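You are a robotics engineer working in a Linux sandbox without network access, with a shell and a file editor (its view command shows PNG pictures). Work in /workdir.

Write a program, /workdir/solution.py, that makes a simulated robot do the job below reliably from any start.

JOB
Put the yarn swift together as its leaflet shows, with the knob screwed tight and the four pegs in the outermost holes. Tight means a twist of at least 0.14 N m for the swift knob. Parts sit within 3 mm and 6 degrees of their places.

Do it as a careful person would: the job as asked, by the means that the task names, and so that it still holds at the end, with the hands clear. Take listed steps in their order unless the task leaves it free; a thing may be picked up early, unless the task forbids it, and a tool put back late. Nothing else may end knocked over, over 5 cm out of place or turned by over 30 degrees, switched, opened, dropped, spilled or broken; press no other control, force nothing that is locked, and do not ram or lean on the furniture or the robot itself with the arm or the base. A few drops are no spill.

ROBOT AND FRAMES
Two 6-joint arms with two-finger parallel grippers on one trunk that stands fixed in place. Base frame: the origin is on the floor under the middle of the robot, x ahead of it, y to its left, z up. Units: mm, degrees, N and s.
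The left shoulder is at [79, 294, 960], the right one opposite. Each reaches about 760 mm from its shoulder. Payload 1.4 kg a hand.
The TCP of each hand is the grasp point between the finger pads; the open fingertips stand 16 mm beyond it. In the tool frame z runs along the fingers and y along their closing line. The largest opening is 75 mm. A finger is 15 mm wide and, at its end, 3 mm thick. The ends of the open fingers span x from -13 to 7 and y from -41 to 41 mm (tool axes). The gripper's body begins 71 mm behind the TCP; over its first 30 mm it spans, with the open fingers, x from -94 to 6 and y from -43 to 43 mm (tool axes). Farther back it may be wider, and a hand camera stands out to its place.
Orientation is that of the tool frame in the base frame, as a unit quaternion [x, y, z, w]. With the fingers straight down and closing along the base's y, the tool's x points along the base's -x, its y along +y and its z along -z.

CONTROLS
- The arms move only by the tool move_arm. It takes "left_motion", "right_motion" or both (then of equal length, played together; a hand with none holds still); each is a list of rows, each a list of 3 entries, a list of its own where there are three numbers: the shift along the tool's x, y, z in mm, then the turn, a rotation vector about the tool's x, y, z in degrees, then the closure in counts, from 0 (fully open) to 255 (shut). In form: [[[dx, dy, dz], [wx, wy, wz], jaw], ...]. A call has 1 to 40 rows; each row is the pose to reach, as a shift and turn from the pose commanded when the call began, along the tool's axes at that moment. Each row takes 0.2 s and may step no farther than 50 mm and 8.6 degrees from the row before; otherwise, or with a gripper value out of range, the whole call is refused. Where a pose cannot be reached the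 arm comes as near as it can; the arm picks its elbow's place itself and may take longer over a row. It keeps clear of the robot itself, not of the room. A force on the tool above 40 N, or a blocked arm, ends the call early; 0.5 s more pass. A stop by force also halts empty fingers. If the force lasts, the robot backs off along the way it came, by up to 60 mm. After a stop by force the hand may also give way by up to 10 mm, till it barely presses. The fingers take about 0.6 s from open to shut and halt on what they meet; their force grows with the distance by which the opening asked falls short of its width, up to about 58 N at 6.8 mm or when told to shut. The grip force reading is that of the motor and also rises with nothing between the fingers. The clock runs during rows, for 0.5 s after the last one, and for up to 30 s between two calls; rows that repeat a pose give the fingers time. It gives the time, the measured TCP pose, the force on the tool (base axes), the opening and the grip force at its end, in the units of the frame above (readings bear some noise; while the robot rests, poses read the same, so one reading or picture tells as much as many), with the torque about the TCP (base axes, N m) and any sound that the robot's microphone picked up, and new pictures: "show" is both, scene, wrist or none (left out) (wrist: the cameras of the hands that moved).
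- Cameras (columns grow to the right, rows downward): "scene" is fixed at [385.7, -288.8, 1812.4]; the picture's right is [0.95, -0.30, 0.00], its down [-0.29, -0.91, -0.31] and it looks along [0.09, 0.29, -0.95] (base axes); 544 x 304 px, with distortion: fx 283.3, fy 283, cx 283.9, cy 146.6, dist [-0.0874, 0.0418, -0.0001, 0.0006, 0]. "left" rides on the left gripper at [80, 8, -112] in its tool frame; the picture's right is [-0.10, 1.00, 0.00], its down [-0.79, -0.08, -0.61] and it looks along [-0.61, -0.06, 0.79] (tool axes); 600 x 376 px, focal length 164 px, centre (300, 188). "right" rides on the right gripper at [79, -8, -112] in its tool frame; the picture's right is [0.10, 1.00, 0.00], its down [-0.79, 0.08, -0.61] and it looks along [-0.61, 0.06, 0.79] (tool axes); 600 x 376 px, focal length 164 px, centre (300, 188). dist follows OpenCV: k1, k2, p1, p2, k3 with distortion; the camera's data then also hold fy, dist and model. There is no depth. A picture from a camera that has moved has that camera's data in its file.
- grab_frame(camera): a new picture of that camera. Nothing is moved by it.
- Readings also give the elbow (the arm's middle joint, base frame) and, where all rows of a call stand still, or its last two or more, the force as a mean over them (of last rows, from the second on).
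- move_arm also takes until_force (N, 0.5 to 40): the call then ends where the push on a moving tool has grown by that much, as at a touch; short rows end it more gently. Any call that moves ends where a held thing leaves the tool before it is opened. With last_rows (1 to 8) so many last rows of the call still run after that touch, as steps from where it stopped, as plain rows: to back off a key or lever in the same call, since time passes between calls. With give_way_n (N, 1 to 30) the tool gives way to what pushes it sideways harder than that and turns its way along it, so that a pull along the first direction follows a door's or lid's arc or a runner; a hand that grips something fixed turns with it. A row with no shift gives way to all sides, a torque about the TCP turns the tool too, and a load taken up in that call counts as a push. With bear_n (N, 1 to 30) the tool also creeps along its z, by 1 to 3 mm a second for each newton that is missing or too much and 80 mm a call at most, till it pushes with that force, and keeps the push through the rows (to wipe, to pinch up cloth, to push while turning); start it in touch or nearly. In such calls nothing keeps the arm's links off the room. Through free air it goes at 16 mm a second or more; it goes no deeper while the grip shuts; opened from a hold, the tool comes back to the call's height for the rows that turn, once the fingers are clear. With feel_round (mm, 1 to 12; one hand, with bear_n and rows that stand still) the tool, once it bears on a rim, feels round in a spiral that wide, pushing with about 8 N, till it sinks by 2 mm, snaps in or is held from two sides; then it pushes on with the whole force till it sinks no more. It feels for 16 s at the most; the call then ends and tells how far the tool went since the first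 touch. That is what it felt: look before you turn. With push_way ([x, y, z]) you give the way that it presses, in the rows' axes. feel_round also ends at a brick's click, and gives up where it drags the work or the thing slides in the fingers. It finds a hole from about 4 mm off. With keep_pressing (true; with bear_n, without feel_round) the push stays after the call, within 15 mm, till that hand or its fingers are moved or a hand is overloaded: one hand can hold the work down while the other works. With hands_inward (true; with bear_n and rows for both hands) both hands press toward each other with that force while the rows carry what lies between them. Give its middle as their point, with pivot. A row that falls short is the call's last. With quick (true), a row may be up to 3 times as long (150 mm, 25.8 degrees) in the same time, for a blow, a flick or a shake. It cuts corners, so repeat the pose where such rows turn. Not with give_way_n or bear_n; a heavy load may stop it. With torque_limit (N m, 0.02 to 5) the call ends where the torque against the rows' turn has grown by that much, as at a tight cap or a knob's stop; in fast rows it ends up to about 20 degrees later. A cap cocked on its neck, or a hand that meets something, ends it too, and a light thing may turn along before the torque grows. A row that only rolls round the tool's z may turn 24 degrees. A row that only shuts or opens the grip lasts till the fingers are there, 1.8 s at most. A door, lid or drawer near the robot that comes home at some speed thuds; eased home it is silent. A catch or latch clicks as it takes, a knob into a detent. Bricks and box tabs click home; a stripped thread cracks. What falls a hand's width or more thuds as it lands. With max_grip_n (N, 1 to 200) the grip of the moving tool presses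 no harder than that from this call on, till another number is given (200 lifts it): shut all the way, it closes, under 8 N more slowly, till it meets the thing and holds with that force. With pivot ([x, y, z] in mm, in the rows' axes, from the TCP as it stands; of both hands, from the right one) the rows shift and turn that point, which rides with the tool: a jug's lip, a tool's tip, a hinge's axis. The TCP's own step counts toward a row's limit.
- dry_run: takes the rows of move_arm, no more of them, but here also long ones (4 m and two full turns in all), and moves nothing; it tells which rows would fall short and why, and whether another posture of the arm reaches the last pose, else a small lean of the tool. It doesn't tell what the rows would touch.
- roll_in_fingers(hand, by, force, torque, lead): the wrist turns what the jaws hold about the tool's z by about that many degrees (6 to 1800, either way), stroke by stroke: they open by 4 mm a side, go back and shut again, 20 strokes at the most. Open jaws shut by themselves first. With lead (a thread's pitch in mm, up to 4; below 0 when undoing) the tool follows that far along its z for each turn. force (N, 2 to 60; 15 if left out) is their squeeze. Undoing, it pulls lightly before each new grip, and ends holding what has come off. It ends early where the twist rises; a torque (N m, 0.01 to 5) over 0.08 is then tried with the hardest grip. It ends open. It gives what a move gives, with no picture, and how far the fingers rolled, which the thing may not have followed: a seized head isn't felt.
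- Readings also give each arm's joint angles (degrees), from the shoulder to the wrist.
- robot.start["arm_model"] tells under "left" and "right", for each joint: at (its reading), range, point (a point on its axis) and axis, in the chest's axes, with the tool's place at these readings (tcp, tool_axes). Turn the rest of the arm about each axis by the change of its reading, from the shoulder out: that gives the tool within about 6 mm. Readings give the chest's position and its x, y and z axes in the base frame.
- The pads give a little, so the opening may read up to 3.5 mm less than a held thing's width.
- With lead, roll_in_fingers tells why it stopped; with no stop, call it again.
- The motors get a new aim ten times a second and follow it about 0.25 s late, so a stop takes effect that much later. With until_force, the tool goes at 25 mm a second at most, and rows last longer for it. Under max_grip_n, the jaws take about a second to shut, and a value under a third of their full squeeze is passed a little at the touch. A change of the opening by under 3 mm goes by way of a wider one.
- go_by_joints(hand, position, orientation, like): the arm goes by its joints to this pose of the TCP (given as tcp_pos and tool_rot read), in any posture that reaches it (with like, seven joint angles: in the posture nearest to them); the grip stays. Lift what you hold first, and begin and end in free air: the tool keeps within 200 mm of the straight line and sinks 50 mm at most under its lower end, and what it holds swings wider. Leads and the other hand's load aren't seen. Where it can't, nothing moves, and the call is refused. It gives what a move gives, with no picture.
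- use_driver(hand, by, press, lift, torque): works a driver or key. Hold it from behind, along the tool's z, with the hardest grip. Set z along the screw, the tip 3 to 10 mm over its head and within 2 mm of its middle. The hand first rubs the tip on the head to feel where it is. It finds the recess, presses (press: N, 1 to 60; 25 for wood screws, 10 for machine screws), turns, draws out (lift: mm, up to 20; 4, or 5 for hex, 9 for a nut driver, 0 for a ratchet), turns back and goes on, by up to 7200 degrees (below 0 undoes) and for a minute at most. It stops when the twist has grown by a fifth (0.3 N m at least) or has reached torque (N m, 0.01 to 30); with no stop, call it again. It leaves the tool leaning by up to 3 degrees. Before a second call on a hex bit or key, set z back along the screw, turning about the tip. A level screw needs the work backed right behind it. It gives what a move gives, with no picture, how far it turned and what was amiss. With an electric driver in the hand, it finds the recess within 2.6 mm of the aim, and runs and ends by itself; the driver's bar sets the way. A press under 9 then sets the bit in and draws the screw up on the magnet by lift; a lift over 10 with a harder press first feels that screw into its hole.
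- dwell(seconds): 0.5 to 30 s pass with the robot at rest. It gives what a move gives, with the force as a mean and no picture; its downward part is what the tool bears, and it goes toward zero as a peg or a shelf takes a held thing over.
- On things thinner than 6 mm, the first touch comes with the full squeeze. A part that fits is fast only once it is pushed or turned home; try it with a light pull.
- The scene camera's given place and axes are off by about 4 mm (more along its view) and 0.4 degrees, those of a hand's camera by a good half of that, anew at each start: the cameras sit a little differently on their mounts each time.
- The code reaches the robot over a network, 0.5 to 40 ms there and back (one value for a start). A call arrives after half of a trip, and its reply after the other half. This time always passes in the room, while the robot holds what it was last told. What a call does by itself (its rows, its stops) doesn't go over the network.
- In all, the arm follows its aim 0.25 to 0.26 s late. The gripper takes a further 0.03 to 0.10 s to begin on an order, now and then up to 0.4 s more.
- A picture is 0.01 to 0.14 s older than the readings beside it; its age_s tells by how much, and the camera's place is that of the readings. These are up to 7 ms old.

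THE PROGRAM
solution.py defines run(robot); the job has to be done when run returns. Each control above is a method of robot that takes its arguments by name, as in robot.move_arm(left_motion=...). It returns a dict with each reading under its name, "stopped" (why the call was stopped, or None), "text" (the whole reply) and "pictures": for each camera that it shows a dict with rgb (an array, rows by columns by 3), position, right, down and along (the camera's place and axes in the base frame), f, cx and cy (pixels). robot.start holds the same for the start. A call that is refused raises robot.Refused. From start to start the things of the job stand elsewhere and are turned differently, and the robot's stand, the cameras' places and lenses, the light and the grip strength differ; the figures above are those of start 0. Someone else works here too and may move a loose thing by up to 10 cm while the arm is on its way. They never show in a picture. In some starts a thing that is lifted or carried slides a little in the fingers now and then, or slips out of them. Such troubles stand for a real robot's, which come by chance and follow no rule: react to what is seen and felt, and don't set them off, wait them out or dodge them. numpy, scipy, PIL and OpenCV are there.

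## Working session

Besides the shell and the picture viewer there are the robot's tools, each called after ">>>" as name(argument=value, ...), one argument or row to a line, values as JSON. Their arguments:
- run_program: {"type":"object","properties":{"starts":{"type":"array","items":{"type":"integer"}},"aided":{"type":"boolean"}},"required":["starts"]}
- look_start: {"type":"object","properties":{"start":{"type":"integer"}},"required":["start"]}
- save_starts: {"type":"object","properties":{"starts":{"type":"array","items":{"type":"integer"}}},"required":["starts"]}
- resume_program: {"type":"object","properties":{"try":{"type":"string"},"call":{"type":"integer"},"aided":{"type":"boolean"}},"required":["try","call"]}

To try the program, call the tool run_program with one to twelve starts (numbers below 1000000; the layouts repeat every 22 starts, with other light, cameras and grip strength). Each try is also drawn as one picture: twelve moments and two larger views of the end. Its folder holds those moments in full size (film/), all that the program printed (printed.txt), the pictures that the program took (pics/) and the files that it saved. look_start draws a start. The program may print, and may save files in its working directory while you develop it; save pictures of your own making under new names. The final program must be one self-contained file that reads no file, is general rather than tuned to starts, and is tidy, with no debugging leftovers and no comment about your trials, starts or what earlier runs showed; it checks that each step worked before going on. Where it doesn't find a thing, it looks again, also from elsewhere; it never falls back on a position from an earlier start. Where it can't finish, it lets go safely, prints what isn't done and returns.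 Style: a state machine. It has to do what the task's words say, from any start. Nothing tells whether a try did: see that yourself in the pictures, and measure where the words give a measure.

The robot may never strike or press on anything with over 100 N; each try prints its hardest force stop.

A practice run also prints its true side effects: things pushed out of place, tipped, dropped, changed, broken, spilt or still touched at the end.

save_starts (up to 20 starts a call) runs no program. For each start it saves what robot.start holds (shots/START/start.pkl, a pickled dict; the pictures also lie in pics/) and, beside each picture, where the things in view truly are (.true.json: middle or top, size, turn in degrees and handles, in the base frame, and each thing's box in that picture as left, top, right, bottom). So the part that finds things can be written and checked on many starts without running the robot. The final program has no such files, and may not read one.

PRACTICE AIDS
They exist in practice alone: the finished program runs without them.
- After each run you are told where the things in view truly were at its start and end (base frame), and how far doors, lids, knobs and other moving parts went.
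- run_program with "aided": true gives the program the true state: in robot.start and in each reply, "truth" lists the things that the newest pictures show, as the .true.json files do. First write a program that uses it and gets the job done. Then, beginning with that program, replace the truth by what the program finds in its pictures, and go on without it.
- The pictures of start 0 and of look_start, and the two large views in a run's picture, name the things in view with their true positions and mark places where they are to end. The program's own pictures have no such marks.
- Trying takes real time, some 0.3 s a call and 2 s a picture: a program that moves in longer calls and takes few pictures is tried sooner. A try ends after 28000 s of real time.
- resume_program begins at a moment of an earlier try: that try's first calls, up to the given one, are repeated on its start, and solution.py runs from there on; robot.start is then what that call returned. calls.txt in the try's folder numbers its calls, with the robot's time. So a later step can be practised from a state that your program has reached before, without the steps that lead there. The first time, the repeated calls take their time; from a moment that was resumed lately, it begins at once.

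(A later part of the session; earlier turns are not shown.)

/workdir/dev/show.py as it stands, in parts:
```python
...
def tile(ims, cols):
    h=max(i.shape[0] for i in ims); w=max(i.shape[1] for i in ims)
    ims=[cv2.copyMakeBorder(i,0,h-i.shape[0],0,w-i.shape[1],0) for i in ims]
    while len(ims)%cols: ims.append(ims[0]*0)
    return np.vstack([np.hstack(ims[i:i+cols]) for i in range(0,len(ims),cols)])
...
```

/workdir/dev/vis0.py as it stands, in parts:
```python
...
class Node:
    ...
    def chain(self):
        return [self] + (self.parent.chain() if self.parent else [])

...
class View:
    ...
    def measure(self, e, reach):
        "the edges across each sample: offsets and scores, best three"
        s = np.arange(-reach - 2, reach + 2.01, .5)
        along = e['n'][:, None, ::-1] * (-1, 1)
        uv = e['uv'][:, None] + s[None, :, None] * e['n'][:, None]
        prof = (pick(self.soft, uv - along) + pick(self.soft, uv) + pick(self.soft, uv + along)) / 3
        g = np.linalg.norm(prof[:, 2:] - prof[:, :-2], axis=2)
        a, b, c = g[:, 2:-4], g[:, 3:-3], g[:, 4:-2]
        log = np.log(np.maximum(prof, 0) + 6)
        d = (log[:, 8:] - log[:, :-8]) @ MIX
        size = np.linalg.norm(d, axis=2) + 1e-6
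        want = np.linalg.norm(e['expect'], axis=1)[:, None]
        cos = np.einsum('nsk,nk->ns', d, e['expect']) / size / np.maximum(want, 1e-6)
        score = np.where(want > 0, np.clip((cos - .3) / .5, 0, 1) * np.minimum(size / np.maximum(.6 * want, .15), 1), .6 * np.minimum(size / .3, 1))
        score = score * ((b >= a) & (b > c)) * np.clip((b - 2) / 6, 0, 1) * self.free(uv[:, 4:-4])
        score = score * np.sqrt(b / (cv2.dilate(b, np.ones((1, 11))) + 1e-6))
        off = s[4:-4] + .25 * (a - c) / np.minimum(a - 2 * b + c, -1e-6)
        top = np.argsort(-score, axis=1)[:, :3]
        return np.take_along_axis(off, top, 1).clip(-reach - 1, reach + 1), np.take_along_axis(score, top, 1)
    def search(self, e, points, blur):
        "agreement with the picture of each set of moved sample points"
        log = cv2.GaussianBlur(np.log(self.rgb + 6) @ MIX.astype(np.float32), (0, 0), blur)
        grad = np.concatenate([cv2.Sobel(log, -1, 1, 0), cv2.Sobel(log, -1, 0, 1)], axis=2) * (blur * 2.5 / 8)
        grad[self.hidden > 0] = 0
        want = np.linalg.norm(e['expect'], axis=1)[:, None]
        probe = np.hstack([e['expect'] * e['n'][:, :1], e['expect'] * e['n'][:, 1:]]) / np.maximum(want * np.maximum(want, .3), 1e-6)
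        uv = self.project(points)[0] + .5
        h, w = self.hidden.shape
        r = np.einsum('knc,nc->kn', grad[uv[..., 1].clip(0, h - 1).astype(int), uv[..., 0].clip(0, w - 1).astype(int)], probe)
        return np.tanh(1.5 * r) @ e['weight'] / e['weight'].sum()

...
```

View /workdir/v/s.png

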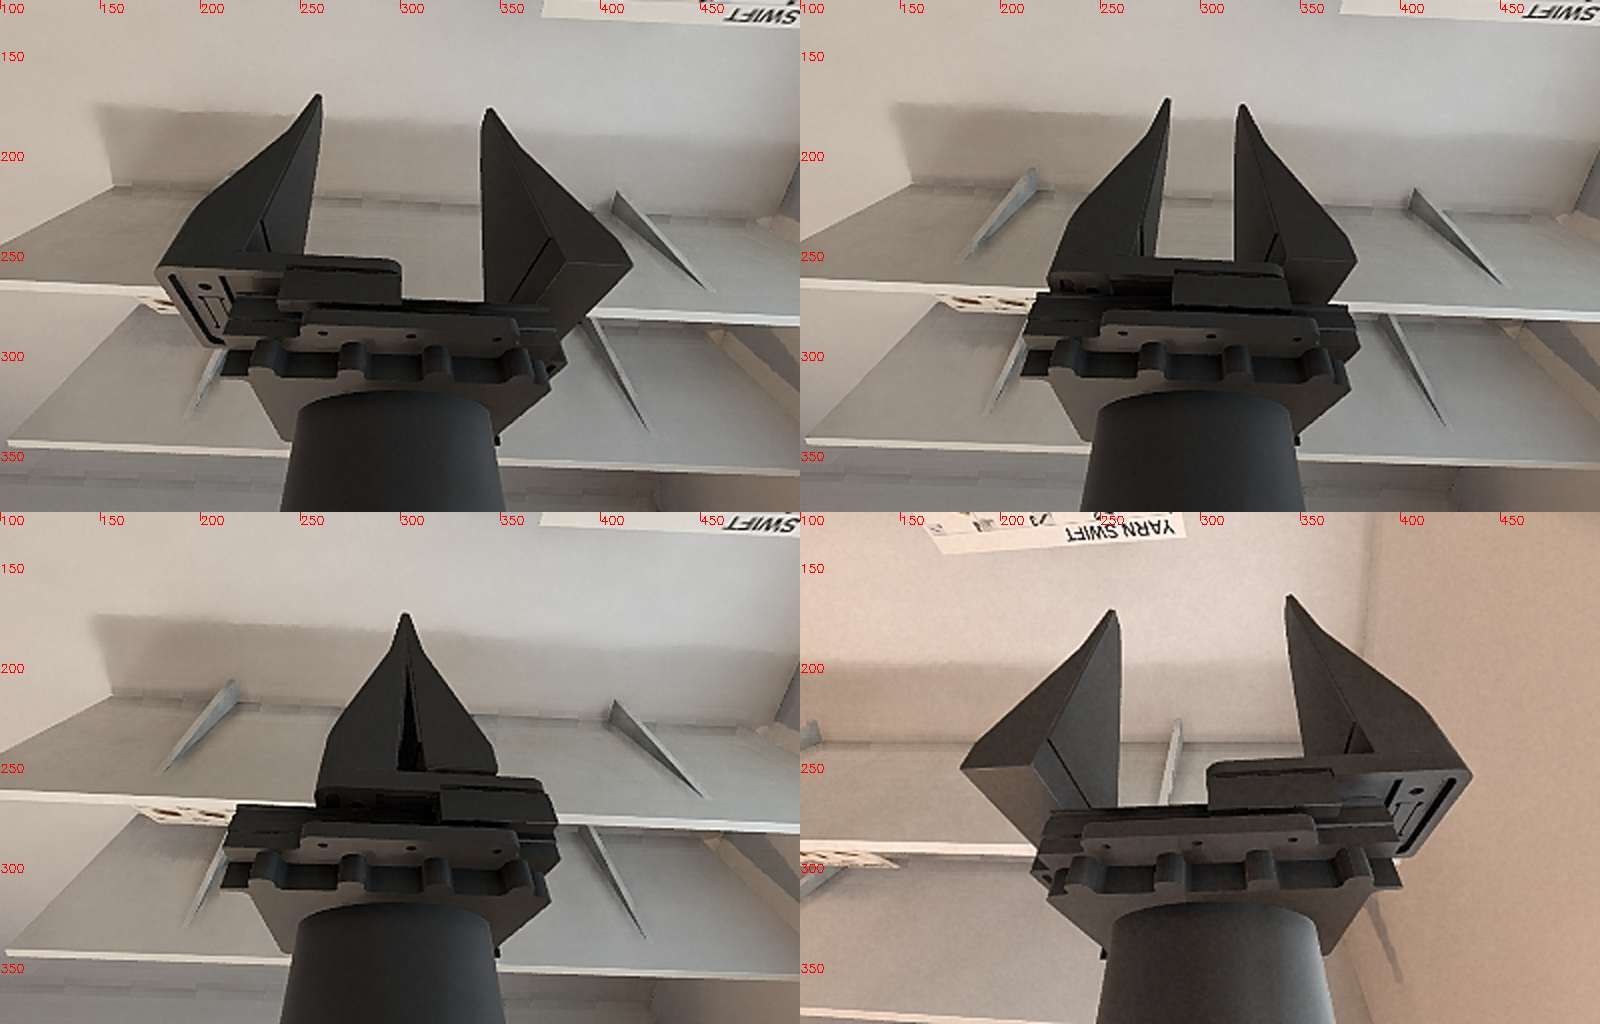

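View /workdir/v/s1.png

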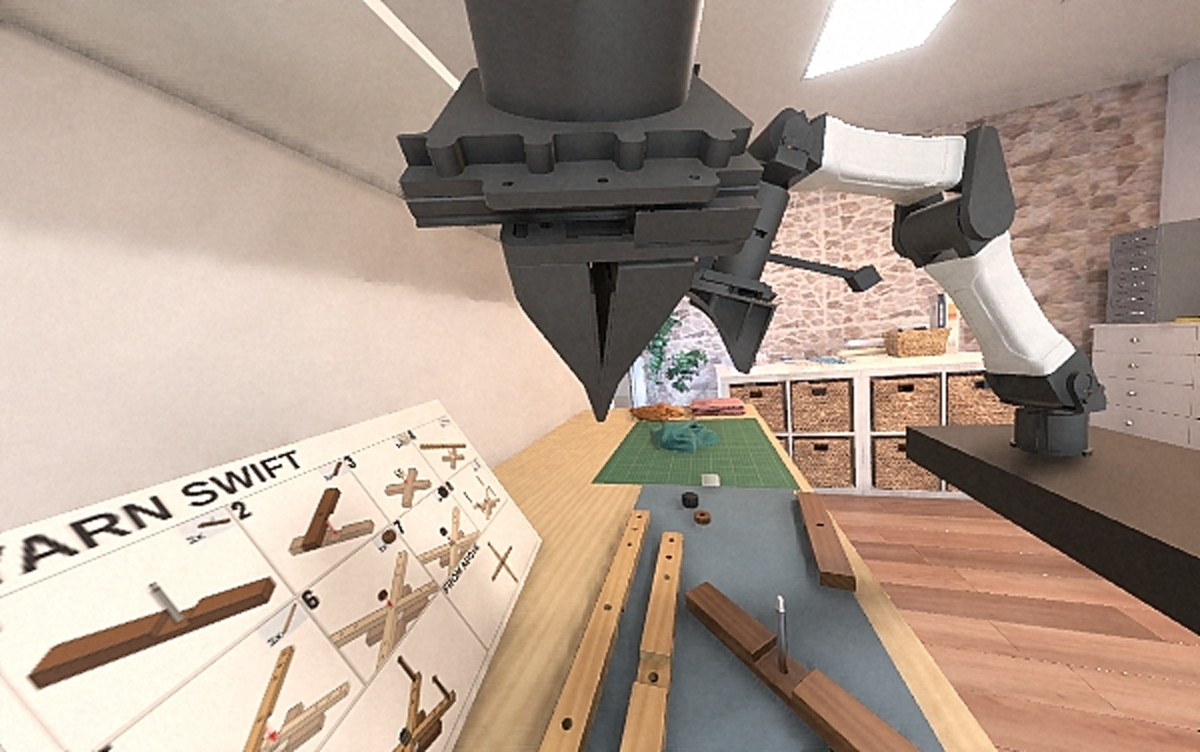

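```bash
mkdir -p /workdir/src && cd /workdir/src && cat > 10_math.py <<'EOF'
"""Puts a yarn swift together as its leaflet shows.

The joints are soft and their readings lie, so all places are measured with the hand cameras:
each picture is matched against the edges of the known parts, which corrects both the places of
the parts and an error model of the arm. Units are mm and degrees; poses are 4 x 4 matrices in a
world frame that is tied to the parts board.
"""
import itertools

import cv2
import numpy as np
from scipy.spatial.transform import Rotation

X, Y, Z = np.eye(3)
inv, norm = np.linalg.inv, np.linalg.norm


class Trouble(Exception):
    """A step did not work out."""


# ---------------------------------------------------------------------------------------- poses

def unit(v):
    return v / (norm(v, axis=-1, keepdims=True) + 1e-12)


def rot(v):
    """Rotation matrices of rotation vectors."""
    v = np.asarray(v, float)
    return Rotation.from_rotvec(v.reshape(-1, 3), degrees=True).as_matrix().reshape(v.shape + (3,))


def spin(axis, angle):
    return rot(np.multiply.outer(angle, axis))


def pose(R=np.eye(3), p=(0, 0, 0)):
    T = np.zeros(np.broadcast_shapes(np.shape(R)[:-2], np.shape(p)[:-1]) + (4, 4))
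    T[..., :3, :3], T[..., :3, 3], T[..., 3, 3] = R, p, 1
    return T


def shift(p):
    return pose(p=p)


def twist(x):
    """The pose of a shift and a rotation vector."""
    x = np.asarray(x, float)
    return pose(rot(x[..., 3:]), x[..., :3])


def untwist(T):
    return np.concatenate([T[..., :3, 3], Rotation.from_matrix(T[..., :3, :3]).as_rotvec(degrees=True)], -1)


def about(point, R):
    """The motion that turns by R round a point."""
    return shift(point) @ pose(R) @ shift(-np.asarray(point))


def apply(T, points):
    moved = np.atleast_2d(points) @ T[..., :3, :3].swapaxes(-1, -2) + T[..., None, :3, 3]
    return moved[..., 0, :] if np.ndim(points) == 1 else moved


def frame(axes, origin):
    return pose(Rotation.from_matrix(np.transpose(axes)).as_matrix(), origin)


def between(A, B, shares):
    """Poses on the straight way from A to B."""
    return A @ twist(np.multiply.outer(shares, untwist(inv(A) @ B)))


def bearing(v):
    return np.degrees(np.arctan2(v[..., 1], v[..., 0]))


def wrap(angle, period=360):
    return (angle + period / 2) % period - period / 2


def lean(T):
    return np.degrees(np.arccos(np.clip(T[2, 2], -1, 1)))


def upright(T):
    """The pose T without its lean."""
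    return pose(spin(Z, bearing(T[:3, 0])), T[:3, 3])


def aim(heading, pitch, roll=0.):
    """Tool axes with the fingers down, then leant toward the heading by pitch, and sideways by roll."""
    return spin(Z, heading) @ spin(-Y, pitch) @ np.diag([-1., 1., -1.]) @ spin(X, roll)


def grid(*axes):
    return np.array(list(itertools.product(*axes)), float)


def root(cov):
    values, vectors = np.linalg.eigh(cov)
    return vectors * np.sqrt(np.maximum(values, 0))


EOF
cat > 20_shapes.py <<'EOF'
# ---------------------------------------------------------------------------------------- parts

TABLE_TOP, BOARD_TOP = 740., 749.
BOARD_HALF = np.array([400.1, 149.8])
BOLT_TIP = 82.
PIN = 16.
OUTER_HOLE = 200.

UNKNOWN, BLUE, BIRCH, BEECH, WALNUT, NYLON, BLACK, STEEL, HOLE = range(9)
COLOURS = np.array([[128, 128, 128], [105, 128, 142], [190, 168, 122], [180, 142, 90], [125, 85, 62],
                    [215, 212, 200], [50, 50, 52], [128, 128, 128], [60, 40, 22]], float)


class Shape:
    """Boxes and upright cylinders, with the edges that a camera sees of them."""

    def __init__(self, length, width, height):
        self.length, self.width, self.height = length, width, height
        self.boxes, self.rounds, self.holes, self.edges = [], [], [], []

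    @staticmethod
    def segment(a, b, step=4.):
        a, b = np.array(a, float), np.array(b, float)
        n = max(3, round(norm(b - a) / step))
        return a + np.outer(np.arange(n) + .5, b - a) / n, np.tile((b - a) / n, (n, 1))

    def ring(self, x, z, radius, n):
        out = spin(Z, np.arange(n) * 360 / n)
        self.edges.append((out[:, :, 0] * radius + (x, 0, z), out[:, :, 1] * 2 * np.pi * radius / n))

    def prism(self, outline, half):
        for (x0, z0), (x1, z1) in zip(outline, outline[1:] + outline[:1]):
            self.edges += [self.segment((x0, y, z0), (x1, y, z1)) for y in (-half, half)]
            self.edges.append(self.segment((x0, -half, z0), (x0, half, z0)))

    def hole(self, x, z, radius):
        self.holes.append((x, z, radius))
        self.ring(x, z, radius, 14)

    def round(self, radius, low, high, material, rims=()):
        self.rounds.append((radius, low, high, material))
        for z in rims:
            self.ring(0, z, radius, 28)

    def outline(self, eye):
        """Points and tangents of all edges, with the flanks of the cylinders as seen from the eye."""
        edges = list(self.edges)
        for radius, low, high, _ in self.rounds:
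            half = np.degrees(np.arccos(radius / max(norm(eye[:2]), radius)))
            for foot in spin(Z, bearing(eye) + np.array([-half, half]))[:, :, 0] * radius:
                edges.append(self.segment(foot + Z * low, foot + Z * high, 3.))
        return np.vstack([p for p, _ in edges]), np.vstack([t for _, t in edges])

    def cast(self, eye, rays):
        """For each ray: how far it goes, the material that it meets and whether that faces up."""
        depth, material, top = np.full(len(rays), np.inf), np.zeros(len(rays), int), np.zeros(len(rays), bool)
        with np.errstate(all='ignore'):
            spans = []
            for low, high, stuff in self.boxes:
                a, b = (low - eye) / rays, (high - eye) / rays
                near = np.minimum(a, b)
                spans.append((near.max(1), np.maximum(a, b).min(1), near[:, 2], stuff))
            square, middle = (rays[:, :2] ** 2).sum(1), -rays[:, :2] @ eye[:2]
            for radius, low, high, stuff in self.rounds:
                half = np.sqrt(middle ** 2 - square * (eye[:2] @ eye[:2] - radius ** 2))
                a, b = (low - eye[2]) / rays[:, 2], (high - eye[2]) / rays[:, 2]
                cap = np.minimum(a, b)
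                spans.append((np.maximum((middle - half) / square, cap),
                              np.minimum((middle + half) / square, np.maximum(a, b)), cap, stuff))
            for enter, leave, cap, stuff in spans:
                hit = (enter < leave) & (enter > 0) & (enter < depth)
                depth[hit], material[hit], top[hit] = enter[hit], stuff, (enter == cap)[hit]
            met = eye + rays * depth[:, None]
            for x, z, radius in self.holes:
                material[top & (abs(met[:, 2] - z) < .1) & (np.hypot(met[:, 0] - x, met[:, 1]) < radius)] = HOLE
        return depth, material, top

    def distance(self, points):
        gaps = [abs(points - np.add(low, high) / 2) - np.subtract(high, low) / 2 for low, high, _ in self.boxes]
        gaps += [np.stack([norm(points[..., :2], axis=-1) - radius,
                           abs(points[..., 2] - (low + high) / 2) - (high - low) / 2], -1)
                 for radius, low, high, _ in self.rounds]
        return np.min([norm(np.maximum(g, 0), axis=-1) + np.minimum(g.max(-1), 0) for g in gaps], 0)

    def hull(self):
        """Points that stand for the shape when it is carried past other things."""
        half = self.width / 2
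        if self.boxes:
            return grid(np.linspace(-.5, .5, self.length // 14) * self.length, (-half, half), (0, self.height))
        around = spin(Z, np.arange(0, 360, 60))[:, :, 0] * half
        return np.vstack([around + Z * z for z in np.linspace(0, self.height, 2 + self.height // 25)])


def notched_bar(length, width, height, notch, notch_up, material, holes):
    shape = Shape(length, width, height)
    end, side, gap, low, high, middle = length / 2 - .1, width / 2 - .1, notch / 2 + .1, .85, height - .3, height / 2
    whole, cut = (low, high) if notch_up else (high, low)
    shape.prism([(-end, whole), (end, whole), (end, cut), (gap, cut), (gap, middle), (-gap, middle), (-gap, cut),
                 (-end, cut)], side)
    shape.boxes += [((-end, -side, low), (-gap, side, high), material), ((gap, -side, low), (end, side, high), material),
                    ((-gap - 1, -side, min(whole, middle)), (gap + 1, side, max(whole, middle)), material)]
    for x, radius in holes:
        shape.hole(x, middle if notch_up and x == 0 else high, radius)
    return shape


def disc(radius, height, below, above, bore, material):
    """A short cylinder whose rounded rims show `below` and `above` mm inside its faces."""
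    shape = Shape(2 * radius, 2 * radius, height)
    shape.round(radius, below, height - above, material, (below, height - above))
    if bore:
        shape.hole(0, height - above, bore)
    return shape


def make_shapes():
    holes = [(0, 4.1)] + [(x * side, 3.85) for x in (120, 160, OUTER_HOLE) for side in (-1, 1)]
    base = notched_bar(220, 36, 20, 36.7, True, WALNUT, [])
    base.round(4., 10, 72, STEEL)
    base.round(3.1, 72, BOLT_TIP, STEEL)
    peg = Shape(13.7, 13.7, 126)
    peg.round(3.8, 0, PIN, WALNUT)
    peg.round(6.85, PIN, 110, WALNUT, (PIN,))
    peg.round(8.5, 115, 121, WALNUT)
    rack = Shape(200, 32, 20)
    rack.prism([(-100.2, 0), (100.2, 0), (100.2, 20.1), (-100.2, 20.1)], 16.1)
    rack.boxes.append(((-100.2, -16.1, 0), (100.2, 16.1, 20.1), BIRCH))
    board = Shape(800, 300, 0)
    corners = np.c_[BOARD_HALF * [(-1, -1), (1, -1), (1, 1), (-1, 1)], np.zeros(4)]
    board.edges += [Shape.segment(a, b, 6.) for a, b in zip(corners, np.roll(corners, 1, 0))]
    board.boxes += [(corners[0] - Z * .2, corners[2], BLUE), (corners[0] - Z * 9, corners[2] - Z * .2, BIRCH)]
    return dict(board=board, rack=rack, base=base, peg=peg,
                foot=notched_bar(220, 36, 20, 36.7, False, WALNUT, [(0, 4.4)]),
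                lower=notched_bar(440, 30, 18, 30.6, True, BEECH, holes),
                upper=notched_bar(440, 30, 18, 30.6, False, BEECH, holes),
                spacer=disc(18., 22, 1.46, .35, 4.1, NYLON),
                washer=disc(13.75, 12, 1.18, .88, 4.25, WALNUT),
                knob=disc(15.2, 20, 1., 2.2, 0, BLACK))


SHAPES = make_shapes()


class Node:
    """A pose relative to a parent, with its uncertainty and the correction of a fit under way."""

    def __init__(self, T, parent=None, sigma=0., kind=None):
        self.T, self.parent, self.kind = T, parent, kind
        self.cov = np.diag(np.square(sigma) * np.ones(6))
        self.fix = np.zeros(6)

    @property
    def shape(self):
        return SHAPES[self.kind]

    def world(self):
        local = self.T @ twist(self.fix) if self.fix.any() else self.T
        return local if self.parent is None else self.parent.world() @ local

    def lineage(self):
        return [self] + (self.parent.lineage() if self.parent else [])

    def doubt(self, sigma):
        self.cov = self.cov + np.diag(np.square(sigma) * np.ones(6))

    def put(self, T, parent, sigma):
        """Place the node at the world pose T, to ride on the parent from now on."""
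        self.T, self.parent = T if parent is None else inv(parent.world()) @ T, parent
        self.cov = np.diag(np.square(sigma) * np.ones(6))


EOF
cat > 30_vision.py <<'EOF'
# --------------------------------------------------------------------------------------- vision

TINTS = np.array([[1 / 3, 1 / 3, 1 / 3], [1, 0, -1], [-.5, 1, -.5]], np.float32).T
SCATTER = np.vstack([np.zeros(6), np.random.default_rng(0).normal(size=(1500, 6))])


def tints(rgb):
    """Log brightness and two log colour ratios; their differences don't depend on the light."""
    return np.log(np.maximum(rgb, 0) + 6) @ TINTS


def sample(image, uv):
    return cv2.remap(image, uv.astype(np.float32), None, cv2.INTER_CUBIC, borderMode=cv2.BORDER_REPLICATE)


def select(edges, which):
    return {key: value[which] for key, value in edges.items()}


class View:
    """One picture, taken from the pose of a node."""

    def __init__(self, picture, node):
        self.node, self.f, self.centre = node, picture['f'], np.array([picture['cx'] - .5, picture['cy'] - .5])
        rgb = picture['rgb']
        if picture.get('dist') is not None:
            lens, plain = (np.array([[self.f, 0, self.centre[0]], [0, f, self.centre[1]], [0, 0, 1]])
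                           for f in (picture.get('fy', self.f), self.f))
            rgb = cv2.undistort(rgb, lens, np.array(picture['dist'], float), None, plain)
        self.rgb = rgb.astype(np.float32)
        self.soft = cv2.GaussianBlur(self.rgb, (0, 0), .7)
        self.hidden = np.ones(rgb.shape[:2], np.uint8)
        self.hidden[3:-3, 3:-3] = 0

    def project(self, points):
        seen = apply(inv(self.node.world()), points)
        return seen[..., :2] / np.maximum(seen[..., 2:], 1.) * self.f + self.centre, seen

    def pixels(self, uv):
        rows, columns = self.hidden.shape
        return (uv[..., 1] + .5).clip(0, rows - 1).astype(int), (uv[..., 0] + .5).clip(0, columns - 1).astype(int)

    def shows(self, uv):
        return self.hidden[self.pixels(uv)] == 0

    def hide(self, points):
        """Leave out what lies behind the convex hull of these points."""
        hull = cv2.convexHull(np.round(self.project(points)[0]).astype(np.int32))
        cv2.fillConvexPoly(self.hidden, hull, 1)
        cv2.polylines(self.hidden, [hull], True, 1, 3)

    def cast(self, things, uv):
        camera = self.node.world()
        rays = unit(np.c_[(uv - self.centre) / self.f, np.ones(len(uv))] @ camera[:3, :3].T)
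        depth, material, top = np.full(len(uv), np.inf), np.zeros(len(uv), int), np.ones(len(uv), bool)
        for thing in things:
            into = inv(thing.world())
            d, m, t = thing.shape.cast(apply(into, camera[:3, 3]), rays @ into[:3, :3].T)
            hit = d < depth
            depth[hit], material[hit], top[hit] = d[hit], m[hit], t[hit]
        return depth, material, top

    def facing(self, points, tangents):
        """Pixels of edge points, the normals there and the length that each stands for."""
        uv, seen = self.project(points)
        along = (self.project(points + tangents * .01)[0] - uv) * 100
        return uv, unit(along[:, ::-1] * (-1, 1)), norm(along, axis=1) * (seen[:, 2] > 25)

    def edges(self, things, of=None):
        """The edges that the picture should show, with the change of tint expected across each."""
        eye, parts = self.node.world()[:3, 3], []
        for index, thing in enumerate(things):
            if of is None or thing in of:
                T = thing.world()
                points, tangents = thing.shape.outline(apply(inv(T), eye))
                parts.append((apply(T, points), tangents @ T[:3, :3].T, np.full(len(points), index)))
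        points, tangents, owner = (np.concatenate(column) for column in zip(*parts))
        uv, normal, span = self.facing(points, tangents)
        e = dict(point=points, uv=uv, normal=normal, owner=owner, weight=np.minimum(span / 4, 1))
        e = select(e, (span > 0) & self.shows(uv))
        e = select(e, self.cast(things, e['uv'])[0] > norm(e['point'] - eye, axis=1) - 1.)
        beside = e['uv'] + np.multiply.outer([-.8, .8, -2.2, 2.2], e['normal'])
        material, top = (a.reshape(4, -1) for a in self.cast(things, beside.reshape(-1, 2))[1:])
        tint = np.log(COLOURS[material] * np.where(top | (material == HOLE), 1, .75)[..., None]) @ TINTS
        e['expect'] = (tint[1] - tint[0]) * ~np.isin(material[:2], (UNKNOWN, STEEL)).any(0)[:, None]
        alone = ((material[:2] == material[2:]) & (top[:2] == top[2:])).all(0)
        e['weight'] *= np.where(alone, 1, .25) * np.where(material[0] != material[1], 1, .25 * (top[0] != top[1]))
        return select(e, e['weight'] > 0)

    def measure(self, e, reach):
        """Offsets and scores of the three likeliest edges within reach of each expected one."""
        steps = np.arange(-reach - 2, reach + 2.01, .5)
        uv = e['uv'][:, None] + steps[:, None] * e['normal'][:, None]
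        along = e['normal'][:, None, ::-1] * (-1, 1)
        profile = sum(sample(self.soft, uv + k * along) for k in (-1, 0, 1)) / 3
        slope = norm(profile[:, 2:] - profile[:, :-2], axis=2)
        before, here, after = slope[:, 2:-4], slope[:, 3:-3], slope[:, 4:-2]
        tint = tints(profile)
        change = tint[:, 8:] - tint[:, :-8]
        size, wanted = norm(change, axis=2), norm(e['expect'], axis=1)[:, None]
        alike = np.einsum('nsk,nk->ns', unit(change), unit(e['expect']))
        score = np.where(wanted > 0, np.clip(2 * alike - .6, 0, 1) * np.minimum(size / np.maximum(.6 * wanted, .15), 1),
                         np.minimum(2 * size, .6))
        score *= (here >= before) * (here > after) * np.clip((here - 2) / 6, 0, 1)
        score *= self.shows(uv[:, 2:-6]) * self.shows(uv[:, 6:-2])
        score *= np.sqrt(here / (cv2.dilate(here, np.ones((1, 11))) + 1e-6))
        offset = steps[4:-4] + np.clip(.25 * (before - after) / np.minimum(before - 2 * here + after, -1e-6), -.5, .5)
        best = np.argsort(-score, axis=1)[:, :3]
        return np.take_along_axis(offset, best, 1), np.take_along_axis(score, best, 1)

    def agreement(self, e, points, blur):
        """How well the picture bears out the edges e at each of several sets of points."""
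        tint = cv2.GaussianBlur(tints(self.rgb), (0, 0), blur)
        slope = np.dstack([cv2.Sobel(tint, -1, 1, 0), cv2.Sobel(tint, -1, 0, 1)]) * blur * .47
        slope[self.hidden > 0] = 0
        probe = unit(e['expect']) / np.maximum(norm(e['expect'], axis=1), .3)[:, None]
        probe = np.hstack([probe * e['normal'][:, :1], probe * e['normal'][:, 1:]])
        found = np.einsum('knc,nc->kn', slope[self.pixels(self.project(points)[0])], probe)
        return np.tanh(found) @ e['weight'] / (e['weight'].sum() + 1e-6)


def align(view, things, node):
    """Search the node's uncertainty coarsely for the pose that suits the picture best."""
    carries_camera = node in view.node.lineage()
    moved = [thing for thing in things if (node in thing.lineage()) != carries_camera]
    spread, unspread = root(node.cov), np.linalg.pinv(node.cov, 1e-9)
    for scale, blur in ((1.3, 3.), (.5, 2.), (.2, 1.3)):
        e = view.edges(things, moved)
        telling = np.flatnonzero(e['weight'] * norm(e['expect'], axis=1) > .05)
        if len(telling) < 6:
            return
        e = select(e, telling[::1 + len(telling) // 250])
        fixes = node.fix + scale * SCATTER @ spread.T
        now = node.world()
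        motions = now @ inv(twist(node.fix)) @ twist(fixes) @ inv(now)
        score = view.agreement(e, apply(inv(motions) if carries_camera else motions, e['point']), blur)
        node.fix = fixes[np.argmax(score - .003 * ((fixes @ unspread) * fixes).sum(1))]


class Fit:
    """Moves all uncertain nodes so that the things' edges lie on those in the pictures."""

    def __init__(self, views, things, reaches=(5, 3, 2)):
        self.views, self.things = views, things
        lineages = (item.lineage() for item in things + [view.node for view in views])
        self.nodes = [node for node in dict.fromkeys(itertools.chain(*lineages)) if node.cov.any()]
        self.roots = [root(node.cov) for node in self.nodes]
        self.x = np.concatenate([np.linalg.pinv(r, 1e-5) @ node.fix for r, node in zip(self.roots, self.nodes)])
        self.information = np.eye(len(self.x))
        self.seen, self.matched = np.zeros((2, len(things)))
        for reach in reaches:
            self.improve(reach)

    def rates(self, view, e):
        """How far each edge moves across itself in the picture, for each unknown."""
        seen = view.project(e['point'])[1]
        pull = np.c_[e['normal'], -(e['normal'] * seen[:, :2]).sum(1) / seen[:, 2]] * view.f / seen[:, 2:]
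        pull = pull @ view.node.world()[:3, :3].T
        columns = []
        for node, spread in zip(self.nodes, self.roots):
            T = node.world()
            sign = np.array([node in t.lineage() for t in self.things], float)[e['owner']] - (node in view.node.lineage())
            moment = np.radians(np.cross(e['point'] - T[:3, 3], pull))
            columns.append(np.c_[pull @ T[:3, :3], moment @ T[:3, :3]] @ spread * sign[:, None])
        return np.hstack(columns)

    def improve(self, reach):
        found = [(view, view.edges(self.things)) for view in self.views]
        found = [(self.rates(view, e), *view.measure(e, reach), e['weight'], e['owner'])
                 for view, e in found if len(e['uv'])]
        if not found:
            return
        rates, offsets, scores, weight, owner = (np.concatenate(column) for column in zip(*found))
        step, rows = np.zeros(len(self.x)), np.arange(len(rates))
        for width in np.geomspace(reach * .8, max(.5, reach * .2), 7):
            trust = scores / (1 + ((offsets - (rates @ step)[:, None]) / width) ** 2) ** 2
            chosen = rows, trust.argmax(1)
            gain = trust[chosen] * weight / max(width, .7) ** 2
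            self.information = rates.T @ (rates * gain[:, None]) + np.eye(len(step))
            step = np.linalg.solve(self.information, rates.T @ (gain * offsets[chosen]) - self.x)
        self.x += step
        for node, spread, x in zip(self.nodes, self.roots, self.x.reshape(-1, 6)):
            node.fix = spread @ x
        good = (abs(offsets[chosen] - rates @ step) < 1) & (scores[chosen] > .25)
        self.seen, self.matched = (np.bincount(owner, w, len(self.things)) for w in (weight, weight * good))

    def shown(self, *things):
        """How much edge of these things the pictures should show, in pieces of four pixels."""
        return sum(self.seen[self.things.index(thing)] for thing in things)

    def match(self, *things):
        """The share of that edge which was found."""
        return sum(self.matched[self.things.index(thing)] for thing in things) / (self.shown(*things) + 1e-6)

    def keep(self):
        cov = inv(self.information)
        for i, (node, spread) in enumerate(zip(self.nodes, self.roots)):
            node.T = node.T @ twist(node.fix)
            node.cov = spread @ cov[6 * i:6 * i + 6, 6 * i:6 * i + 6] @ spread.T
        self.drop()

    def drop(self):
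        for node in self.nodes:
            node.fix = np.zeros(6)


EOF
cat > 40_hand.py <<'EOF'
# ----------------------------------------------------------------------------------------- arms

class Kinematics:
    """The arm as its readings describe it."""

    JOINTS = [0, 1, 3, 4, 5, 6]

    def __init__(self, start, side):
        model, chest = start['arm_model'][side], frame(start['chest axes'], start['chest position'])
        self.at, self.limits, points, axes = (np.array(model[key], float)[self.JOINTS]
                                              for key in ('at', 'range', 'point', 'axis'))
        self.points, self.axes = apply(chest, points), unit(axes @ chest[:3, :3].T)
        self.tool = chest @ frame(model['tool_axes'], model['tcp'])
        self.outward = np.cross(self.axes[1], Z)
        self.wrist = self.points[4] + self.axes[4] * ((self.points[5] - self.points[4]) @ self.axes[4])

    def links(self, q):
        R = rot(self.axes * (q - self.at)[..., None])
        turns = pose(R, self.points - (R @ self.points[..., None])[..., 0])
        return np.stack(list(itertools.accumulate(np.moveaxis(turns, -3, 0), np.matmul)), -3)

    def forward(self, q):
        return self.links(q)[..., -1, :, :] @ self.tool

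    def screws(self, q):
        """The joints' axes and the motion of the TCP for a radian of each."""
        links = self.links(q)
        axes = (links[..., :3, :3] @ self.axes[..., None])[..., 0]
        points = (links[..., :3, :3] @ self.points[..., None])[..., 0] + links[..., :3, 3]
        return axes, np.cross(axes, (links[..., -1:, :, :] @ self.tool)[..., :3, 3] - points)

    def inverse(self, T):
        """Joint angles with the elbow up, and the room left: mm of reach or degrees to a limit."""
        def flat(v):
            return v @ self.outward + 1j * v[..., 2]

        def angle(a, b, axis):
            return np.degrees(np.arctan2(np.cross(a, b) @ axis, b @ a))

        p = self.points
        wrist = apply(T @ inv(self.tool), self.wrist) - p[0]
        turn = wrap(bearing(wrist) - bearing(self.outward))
        back = spin(-Z, turn)
        wrist, R = (back @ wrist[..., None])[..., 0] + p[0], back @ T[..., :3, :3]
        pitch = np.angle(flat(R[..., 2]) / flat(self.tool[:3, 2]))
        target = flat(wrist - p[1]) - flat(self.wrist - p[3]) * np.exp(1j * pitch)
        upper, fore = flat(p[2] - p[1]), flat(p[3] - p[2])
        a, b, c = abs(upper), abs(fore), abs(target)
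        rise = np.angle(target) + np.arccos(np.clip((a * a + c * c - b * b) / (2 * a * c), -1, 1))
        shoulder = np.angle(upper) - rise
        elbow = np.angle(fore) - np.angle(target - a * np.exp(1j * rise)) - shoulder
        R = spin(self.axes[1], np.degrees(pitch)) @ R
        sway = angle(self.tool[:3, 2], R[..., 2], self.axes[4])
        roll = angle(self.tool[:3, 0], (spin(-self.axes[4], sway) @ R)[..., 0], self.axes[5])
        q = self.at + np.stack([turn * self.axes[0, 2], *np.degrees([shoulder, elbow, -pitch - shoulder - elbow]),
                                sway, roll], -1)
        q[..., 5] = wrap(q[..., 5])
        return q, np.minimum(a + b - c, np.minimum(q - self.limits[:, 0], self.limits[:, 1] - q).min(-1))


class Calibration:
    """A Kalman filter for the difference between where the tool is read and where it is.

    Each joint has an offset, a scale error, play and a sag under load. The arm's foot and the
    tool are each a little off, and a last term takes up what holds only near the present posture.
    """

    FOOT, TOOL, LOCAL = slice(24, 30), slice(30, 36), slice(36, 42)
    SIGMA = np.r_[np.c_[(1, 1.5, 1.5, 3, 4, 4), [.4] * 6, (.2, .1, .1, .1, .1, .1), [.3] * 6].ravel(),
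                  12, 12, 8, .8, .8, 1, 1, 1, 1, .3, .3, .3, .8, .8, .8, .15, .15, .15]
    MIDDLE = np.array([0, 45, 80, 45, 90, 0])

    def __init__(self, kinematics):
        self.kinematics = kinematics
        self.x, self.cov = np.zeros(len(self.SIGMA)), np.diag(self.SIGMA ** 2)

    def terms(self, q, lag):
        sag = -self.kinematics.screws(q)[1][..., 2] / 300
        return np.stack(np.broadcast_arrays(1., (q - self.MIDDLE) / 57, np.tanh(lag / .2), sag), -1)

    def offsets(self, q, lag):
        return (self.terms(q, lag) * self.x[:24].reshape(6, 4)).sum(-1)

    def ends(self):
        origin = shift(self.kinematics.points[0])
        return origin @ twist(self.x[self.FOOT]) @ inv(origin), twist(self.x[self.TOOL] + self.x[self.LOCAL])

    def forward(self, true_q):
        foot, tool = self.ends()
        return foot @ self.kinematics.forward(true_q) @ tool

    def inverse(self, T):
        """True joint angles for world poses, and the room left."""
        foot, tool = self.ends()
        q, room = self.kinematics.inverse(inv(foot) @ T @ inv(tool))
        read, limits = q - self.x[:24:4], self.kinematics.limits
        return q, np.minimum(room, np.minimum(read - limits[:, 0], limits[:, 1] - read).min(-1))

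    def reading(self, true_q, lag):
        return true_q - self.offsets(true_q - self.x[:24:4], lag)

    def rates(self, q, lag):
        """The tool's motion, in its own axes, for each unknown."""
        true_q = q + self.offsets(q, lag)
        T = self.kinematics.forward(true_q)
        axes, motions = self.kinematics.screws(true_q)
        axes, motions = np.vstack([axes, np.zeros((3, 3)), np.eye(3)]), np.radians(motions)
        motions = np.vstack([motions, np.eye(3), np.radians(np.cross(np.eye(3), T[:3, 3] - self.kinematics.points[0]))])
        screws = np.c_[motions @ T[:3, :3], axes @ T[:3, :3]].T
        return np.c_[(screws[:, :6, None] * self.terms(q, lag)).reshape(6, 24), screws[:, 6:], np.eye(6), np.eye(6)]

    def moved(self, degrees):
        fade = np.ones(len(self.x))
        fade[self.LOCAL] = np.exp(-degrees / 25 - .02)
        self.x *= fade
        self.cov = self.cov * np.outer(fade, fade) + np.diag((1 - fade ** 2 + 2e-5) * self.SIGMA ** 2)

    def learn(self, q, lag, T, cov):
        """Take over a tool pose T, known to within cov, that a fit has made of this filter's own guess."""
        for _ in range(3):
            rates = self.rates(q, lag)
            guess = rates @ self.cov @ rates.T
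            gain = self.cov @ rates.T @ inv(guess)
            self.x += gain @ untwist(inv(self.forward(q + self.offsets(q, lag))) @ T)
        self.cov = self.cov - gain @ (guess - cov) @ gain.T


OPEN = 74.9
FINGERTIP = np.array([7., 0., 16.4])
MOUNTS = dict(left=(79.56, 7.84, -111.79, -28.44, -31.37, 91.79), right=(79.49, -7.8, -111.35, -30.58, -27.72, 81.09))
FINGER_OUTLINE = np.array([[11., 20.57, -61.85], [7.42, 23.96, -54.83], [6.63, 7.24, -12.75], [6.93, 1.6, 16.42],
                           [-1.26, -.07, 15.44], [-14.67, -.02, 3.84], [-50.98, 2.07, -39.08]])
FINGER_SECTIONS = [(16, -2, 3), (8, -11, 3.5), (0, -18, 5), (-13, -29, 7.5), (-27, -41, 13), (-40, -52, 18), (-55, -75, 24)]
FINGER = np.vstack([grid(np.linspace(far, 7, 3), (0, thick), (z,)) for z, far, thick in FINGER_SECTIONS])


def on_both_fingers(points, width):
    return [(points + Y * width / 2) * (1, side, 1) for side in (-1, 1)]


def gripper_balls(width):
    """Centres and radii of balls that stand for the fingers, the body, the wrist and the camera."""
    body = grid(np.linspace(-88, 2, 6), np.linspace(-1, 1, 7) * (37 + width / 4), (-68, -92))
    rest = [(-44, 0, -120, 34), (-44, 0, -166, 38), (82, 0, -114, 24), (50, 0, -122, 10), (25, 0, -128, 10)]
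    fingers = np.vstack(on_both_fingers(FINGER, width))
    return np.vstack([np.c_[fingers, np.zeros(len(fingers))], np.c_[body, np.full(len(body), 8)], rest])


class FingerView(View):
    """A picture in which the outline of the open fingers is looked for, in the tool's frame."""

    def edges(self, things, of=None):
        parts = [(points, tangents * side) for side, outline in zip((-1, 1), on_both_fingers(FINGER_OUTLINE, OPEN))
                 for points, tangents in map(Shape.segment, outline, outline[1:])]
        points, tangents = (np.vstack(column) for column in zip(*parts))
        uv, normal, _ = self.facing(points, tangents)
        return dict(point=points, uv=uv, normal=normal, owner=np.zeros(len(uv), int), weight=np.ones(len(uv)),
                    expect=np.tile(X * .6, (len(uv), 1)))


class Hand:
    """One arm with its gripper and camera, moved in the world frame."""

    LAG = np.array([.25, .7, .35, .45, .42, .4])
    LAG_BIAS = np.array([0, -.12, 0, 0, 0, 0])

    def __init__(self, robot, side):
        self.robot, self.side = robot, side
        self.kinematics = Kinematics(robot.start, side)
        self.calibration = Calibration(self.kinematics)
        self.node = Node(np.eye(4))
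        self.mount = Node(twist(MOUNTS[side]), None, (2.2, 2.2, 2.2, .25, .25, .25))
        self.command = self.q = self.joints_of(robot.start)
        self.jaw, self.load, self.adrift = 0, None, False
        self.read(robot.start)

    @property
    def T(self):
        return self.node.T

    @property
    def lag(self):
        return self.command - self.q

    @property
    def true_q(self):
        return self.q + self.calibration.offsets(self.q, self.lag)

    def joints_of(self, reply):
        R = Rotation.from_quat(reply[self.side + '_tool_rot']).as_matrix()
        return self.kinematics.inverse(pose(R, reply[self.side + '_tcp_pos']))[0]

    def read(self, reply):
        last, self.q = self.q, self.joints_of(reply)
        self.width = reply[self.side + '_width']
        self.force, self.torque = (np.array(reply[self.side + key]) for key in ('_wrist_force', '_torque'))
        self.calibration.moved(norm(self.q - last))
        self.node.T = self.calibration.forward(self.true_q)
        rates = self.calibration.rates(self.q, self.lag)
        self.node.cov = rates @ self.calibration.cov @ rates.T

    def picture(self):
        reply = self.robot.grab_frame(camera=self.side)
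        self.read(reply)
        return reply['pictures'][self.side]

    def measure_mount(self, pictures):
        """Find where the camera sits, from the open fingers in its pictures."""
        views, fingers = [FingerView(picture, self.mount) for picture in pictures], [Node(np.eye(4))]
        align(views[-1], fingers, self.mount)
        fit = Fit(views, fingers, (3, 2))
        if fit.match(*fingers) < .4:
            fit.drop()
            return False
        fit.keep()
        return True

    def view(self, picture):
        view = View(picture, Node(self.mount.T, self.node))
        for part in (FINGER[:24], FINGER[18:]):
            for finger in on_both_fingers(part, self.width):
                view.hide(apply(self.T, finger))
        view.hide(apply(self.T, grid((-60, 12), np.array([-1, 1]) * max(55, self.width / 2 + 25), (-56, -95))))
        view.hide(apply(self.T, grid((-60, -10), (-36, 36), (-95, -170))))
        return view

    def learn(self):
        self.calibration.learn(self.q, self.lag, self.node.T, self.node.cov)

    def send(self, commands, jaws, **options):
        """Play joint commands, one a row; raises Trouble if the robot stops on the way."""
        rows, last, last_jaw = [], self.command, self.jaw
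        for command, jaw in zip(commands, jaws):
            step = untwist(inv(self.kinematics.forward(last)) @ self.kinematics.forward(command))
            n = int(max(norm(step[:3]) / 44, norm(step[3:]) / 7.8)) + 1
            rows += [(last + (command - last) * k / n, jaw if k == n else last_jaw) for k in range(1, n + 1)]
            last, last_jaw = command, jaw
        for first in range(0, len(rows), 40):
            part, jaws = zip(*rows[first:first + 40])
            steps = untwist(inv(self.kinematics.forward(self.command)) @ self.kinematics.forward(np.array(part)))
            motion = [[step[:3].tolist(), step[3:].tolist(), int(jaw)] for step, jaw in zip(steps, jaws)]
            reply = self.robot.move_arm(**{self.side + '_motion': motion}, **options)
            self.command, self.jaw = part[-1], jaws[-1]
            if reply['stopped']:
                self.command, self.adrift = self.joints_of(reply), True
            self.read(reply)
            if reply['stopped']:
                raise Trouble(f"the {self.side} arm stopped: {reply['stopped']}")

    def lead(self, path):
        """Commands for a path of true joint angles, each ahead by what friction will hold the joint back."""
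        lag, lags = self.lag, []
        for step in np.diff(np.vstack([self.true_q, path]), axis=0):
            change = self.LAG_BIAS + self.LAG * np.sign(step) - lag
            lag = lag + change * np.minimum(abs(step) / np.where(change * step > 0, .4, 3.), 1)
            lags.append(lag)
        return self.calibration.reading(path, np.array(lags)) + lags

    def follow(self, path, jaw=None, **options):
        commands = list(self.lead(path))
        self.send(commands + commands[-1:], [self.jaw if jaw is None else jaw] * (len(commands) + 1), **options)

    def line(self, goal, speed=12., **options):
        """Go straight to a pose, by at most `speed` mm a row."""
        step = untwist(inv(self.T) @ goal)
        n = int(max(norm(step[:3]), 4 * norm(step[3:])) / speed * 1.5) + 2
        shares = .5 - .5 * np.cos(np.pi * np.arange(1, n + 1) / n)
        path, room = self.calibration.inverse(between(self.T, goal, shares))
        if room[-1] < 1 or room.min() < min(room[0], 1) - 1:
            raise Trouble(f'the {self.side} arm cannot reach that far')
        self.follow(path, **options)

    def grip(self, width, force=200., rows=4):
        self.send([self.command] * rows, [jaw_for(width)] * rows, max_grip_n=force)

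    def anchor(self):
        """After a stop the commanded pose is unknown: name it anew. Only in free air."""
        T = self.kinematics.forward(self.q)
        reply = self.robot.go_by_joints(hand=self.side, position=T[:3, 3].tolist(),
                                        orientation=Rotation.from_matrix(T[:3, :3]).as_quat().tolist())
        self.command, self.adrift = self.q, False
        self.read(reply)


def jaw_for(width):
    return round(float(np.interp(width, (0, 16, 31.2, 46, OPEN), (255, 200, 150, 100, 0))))


EOF
```

```text
(no output)
```

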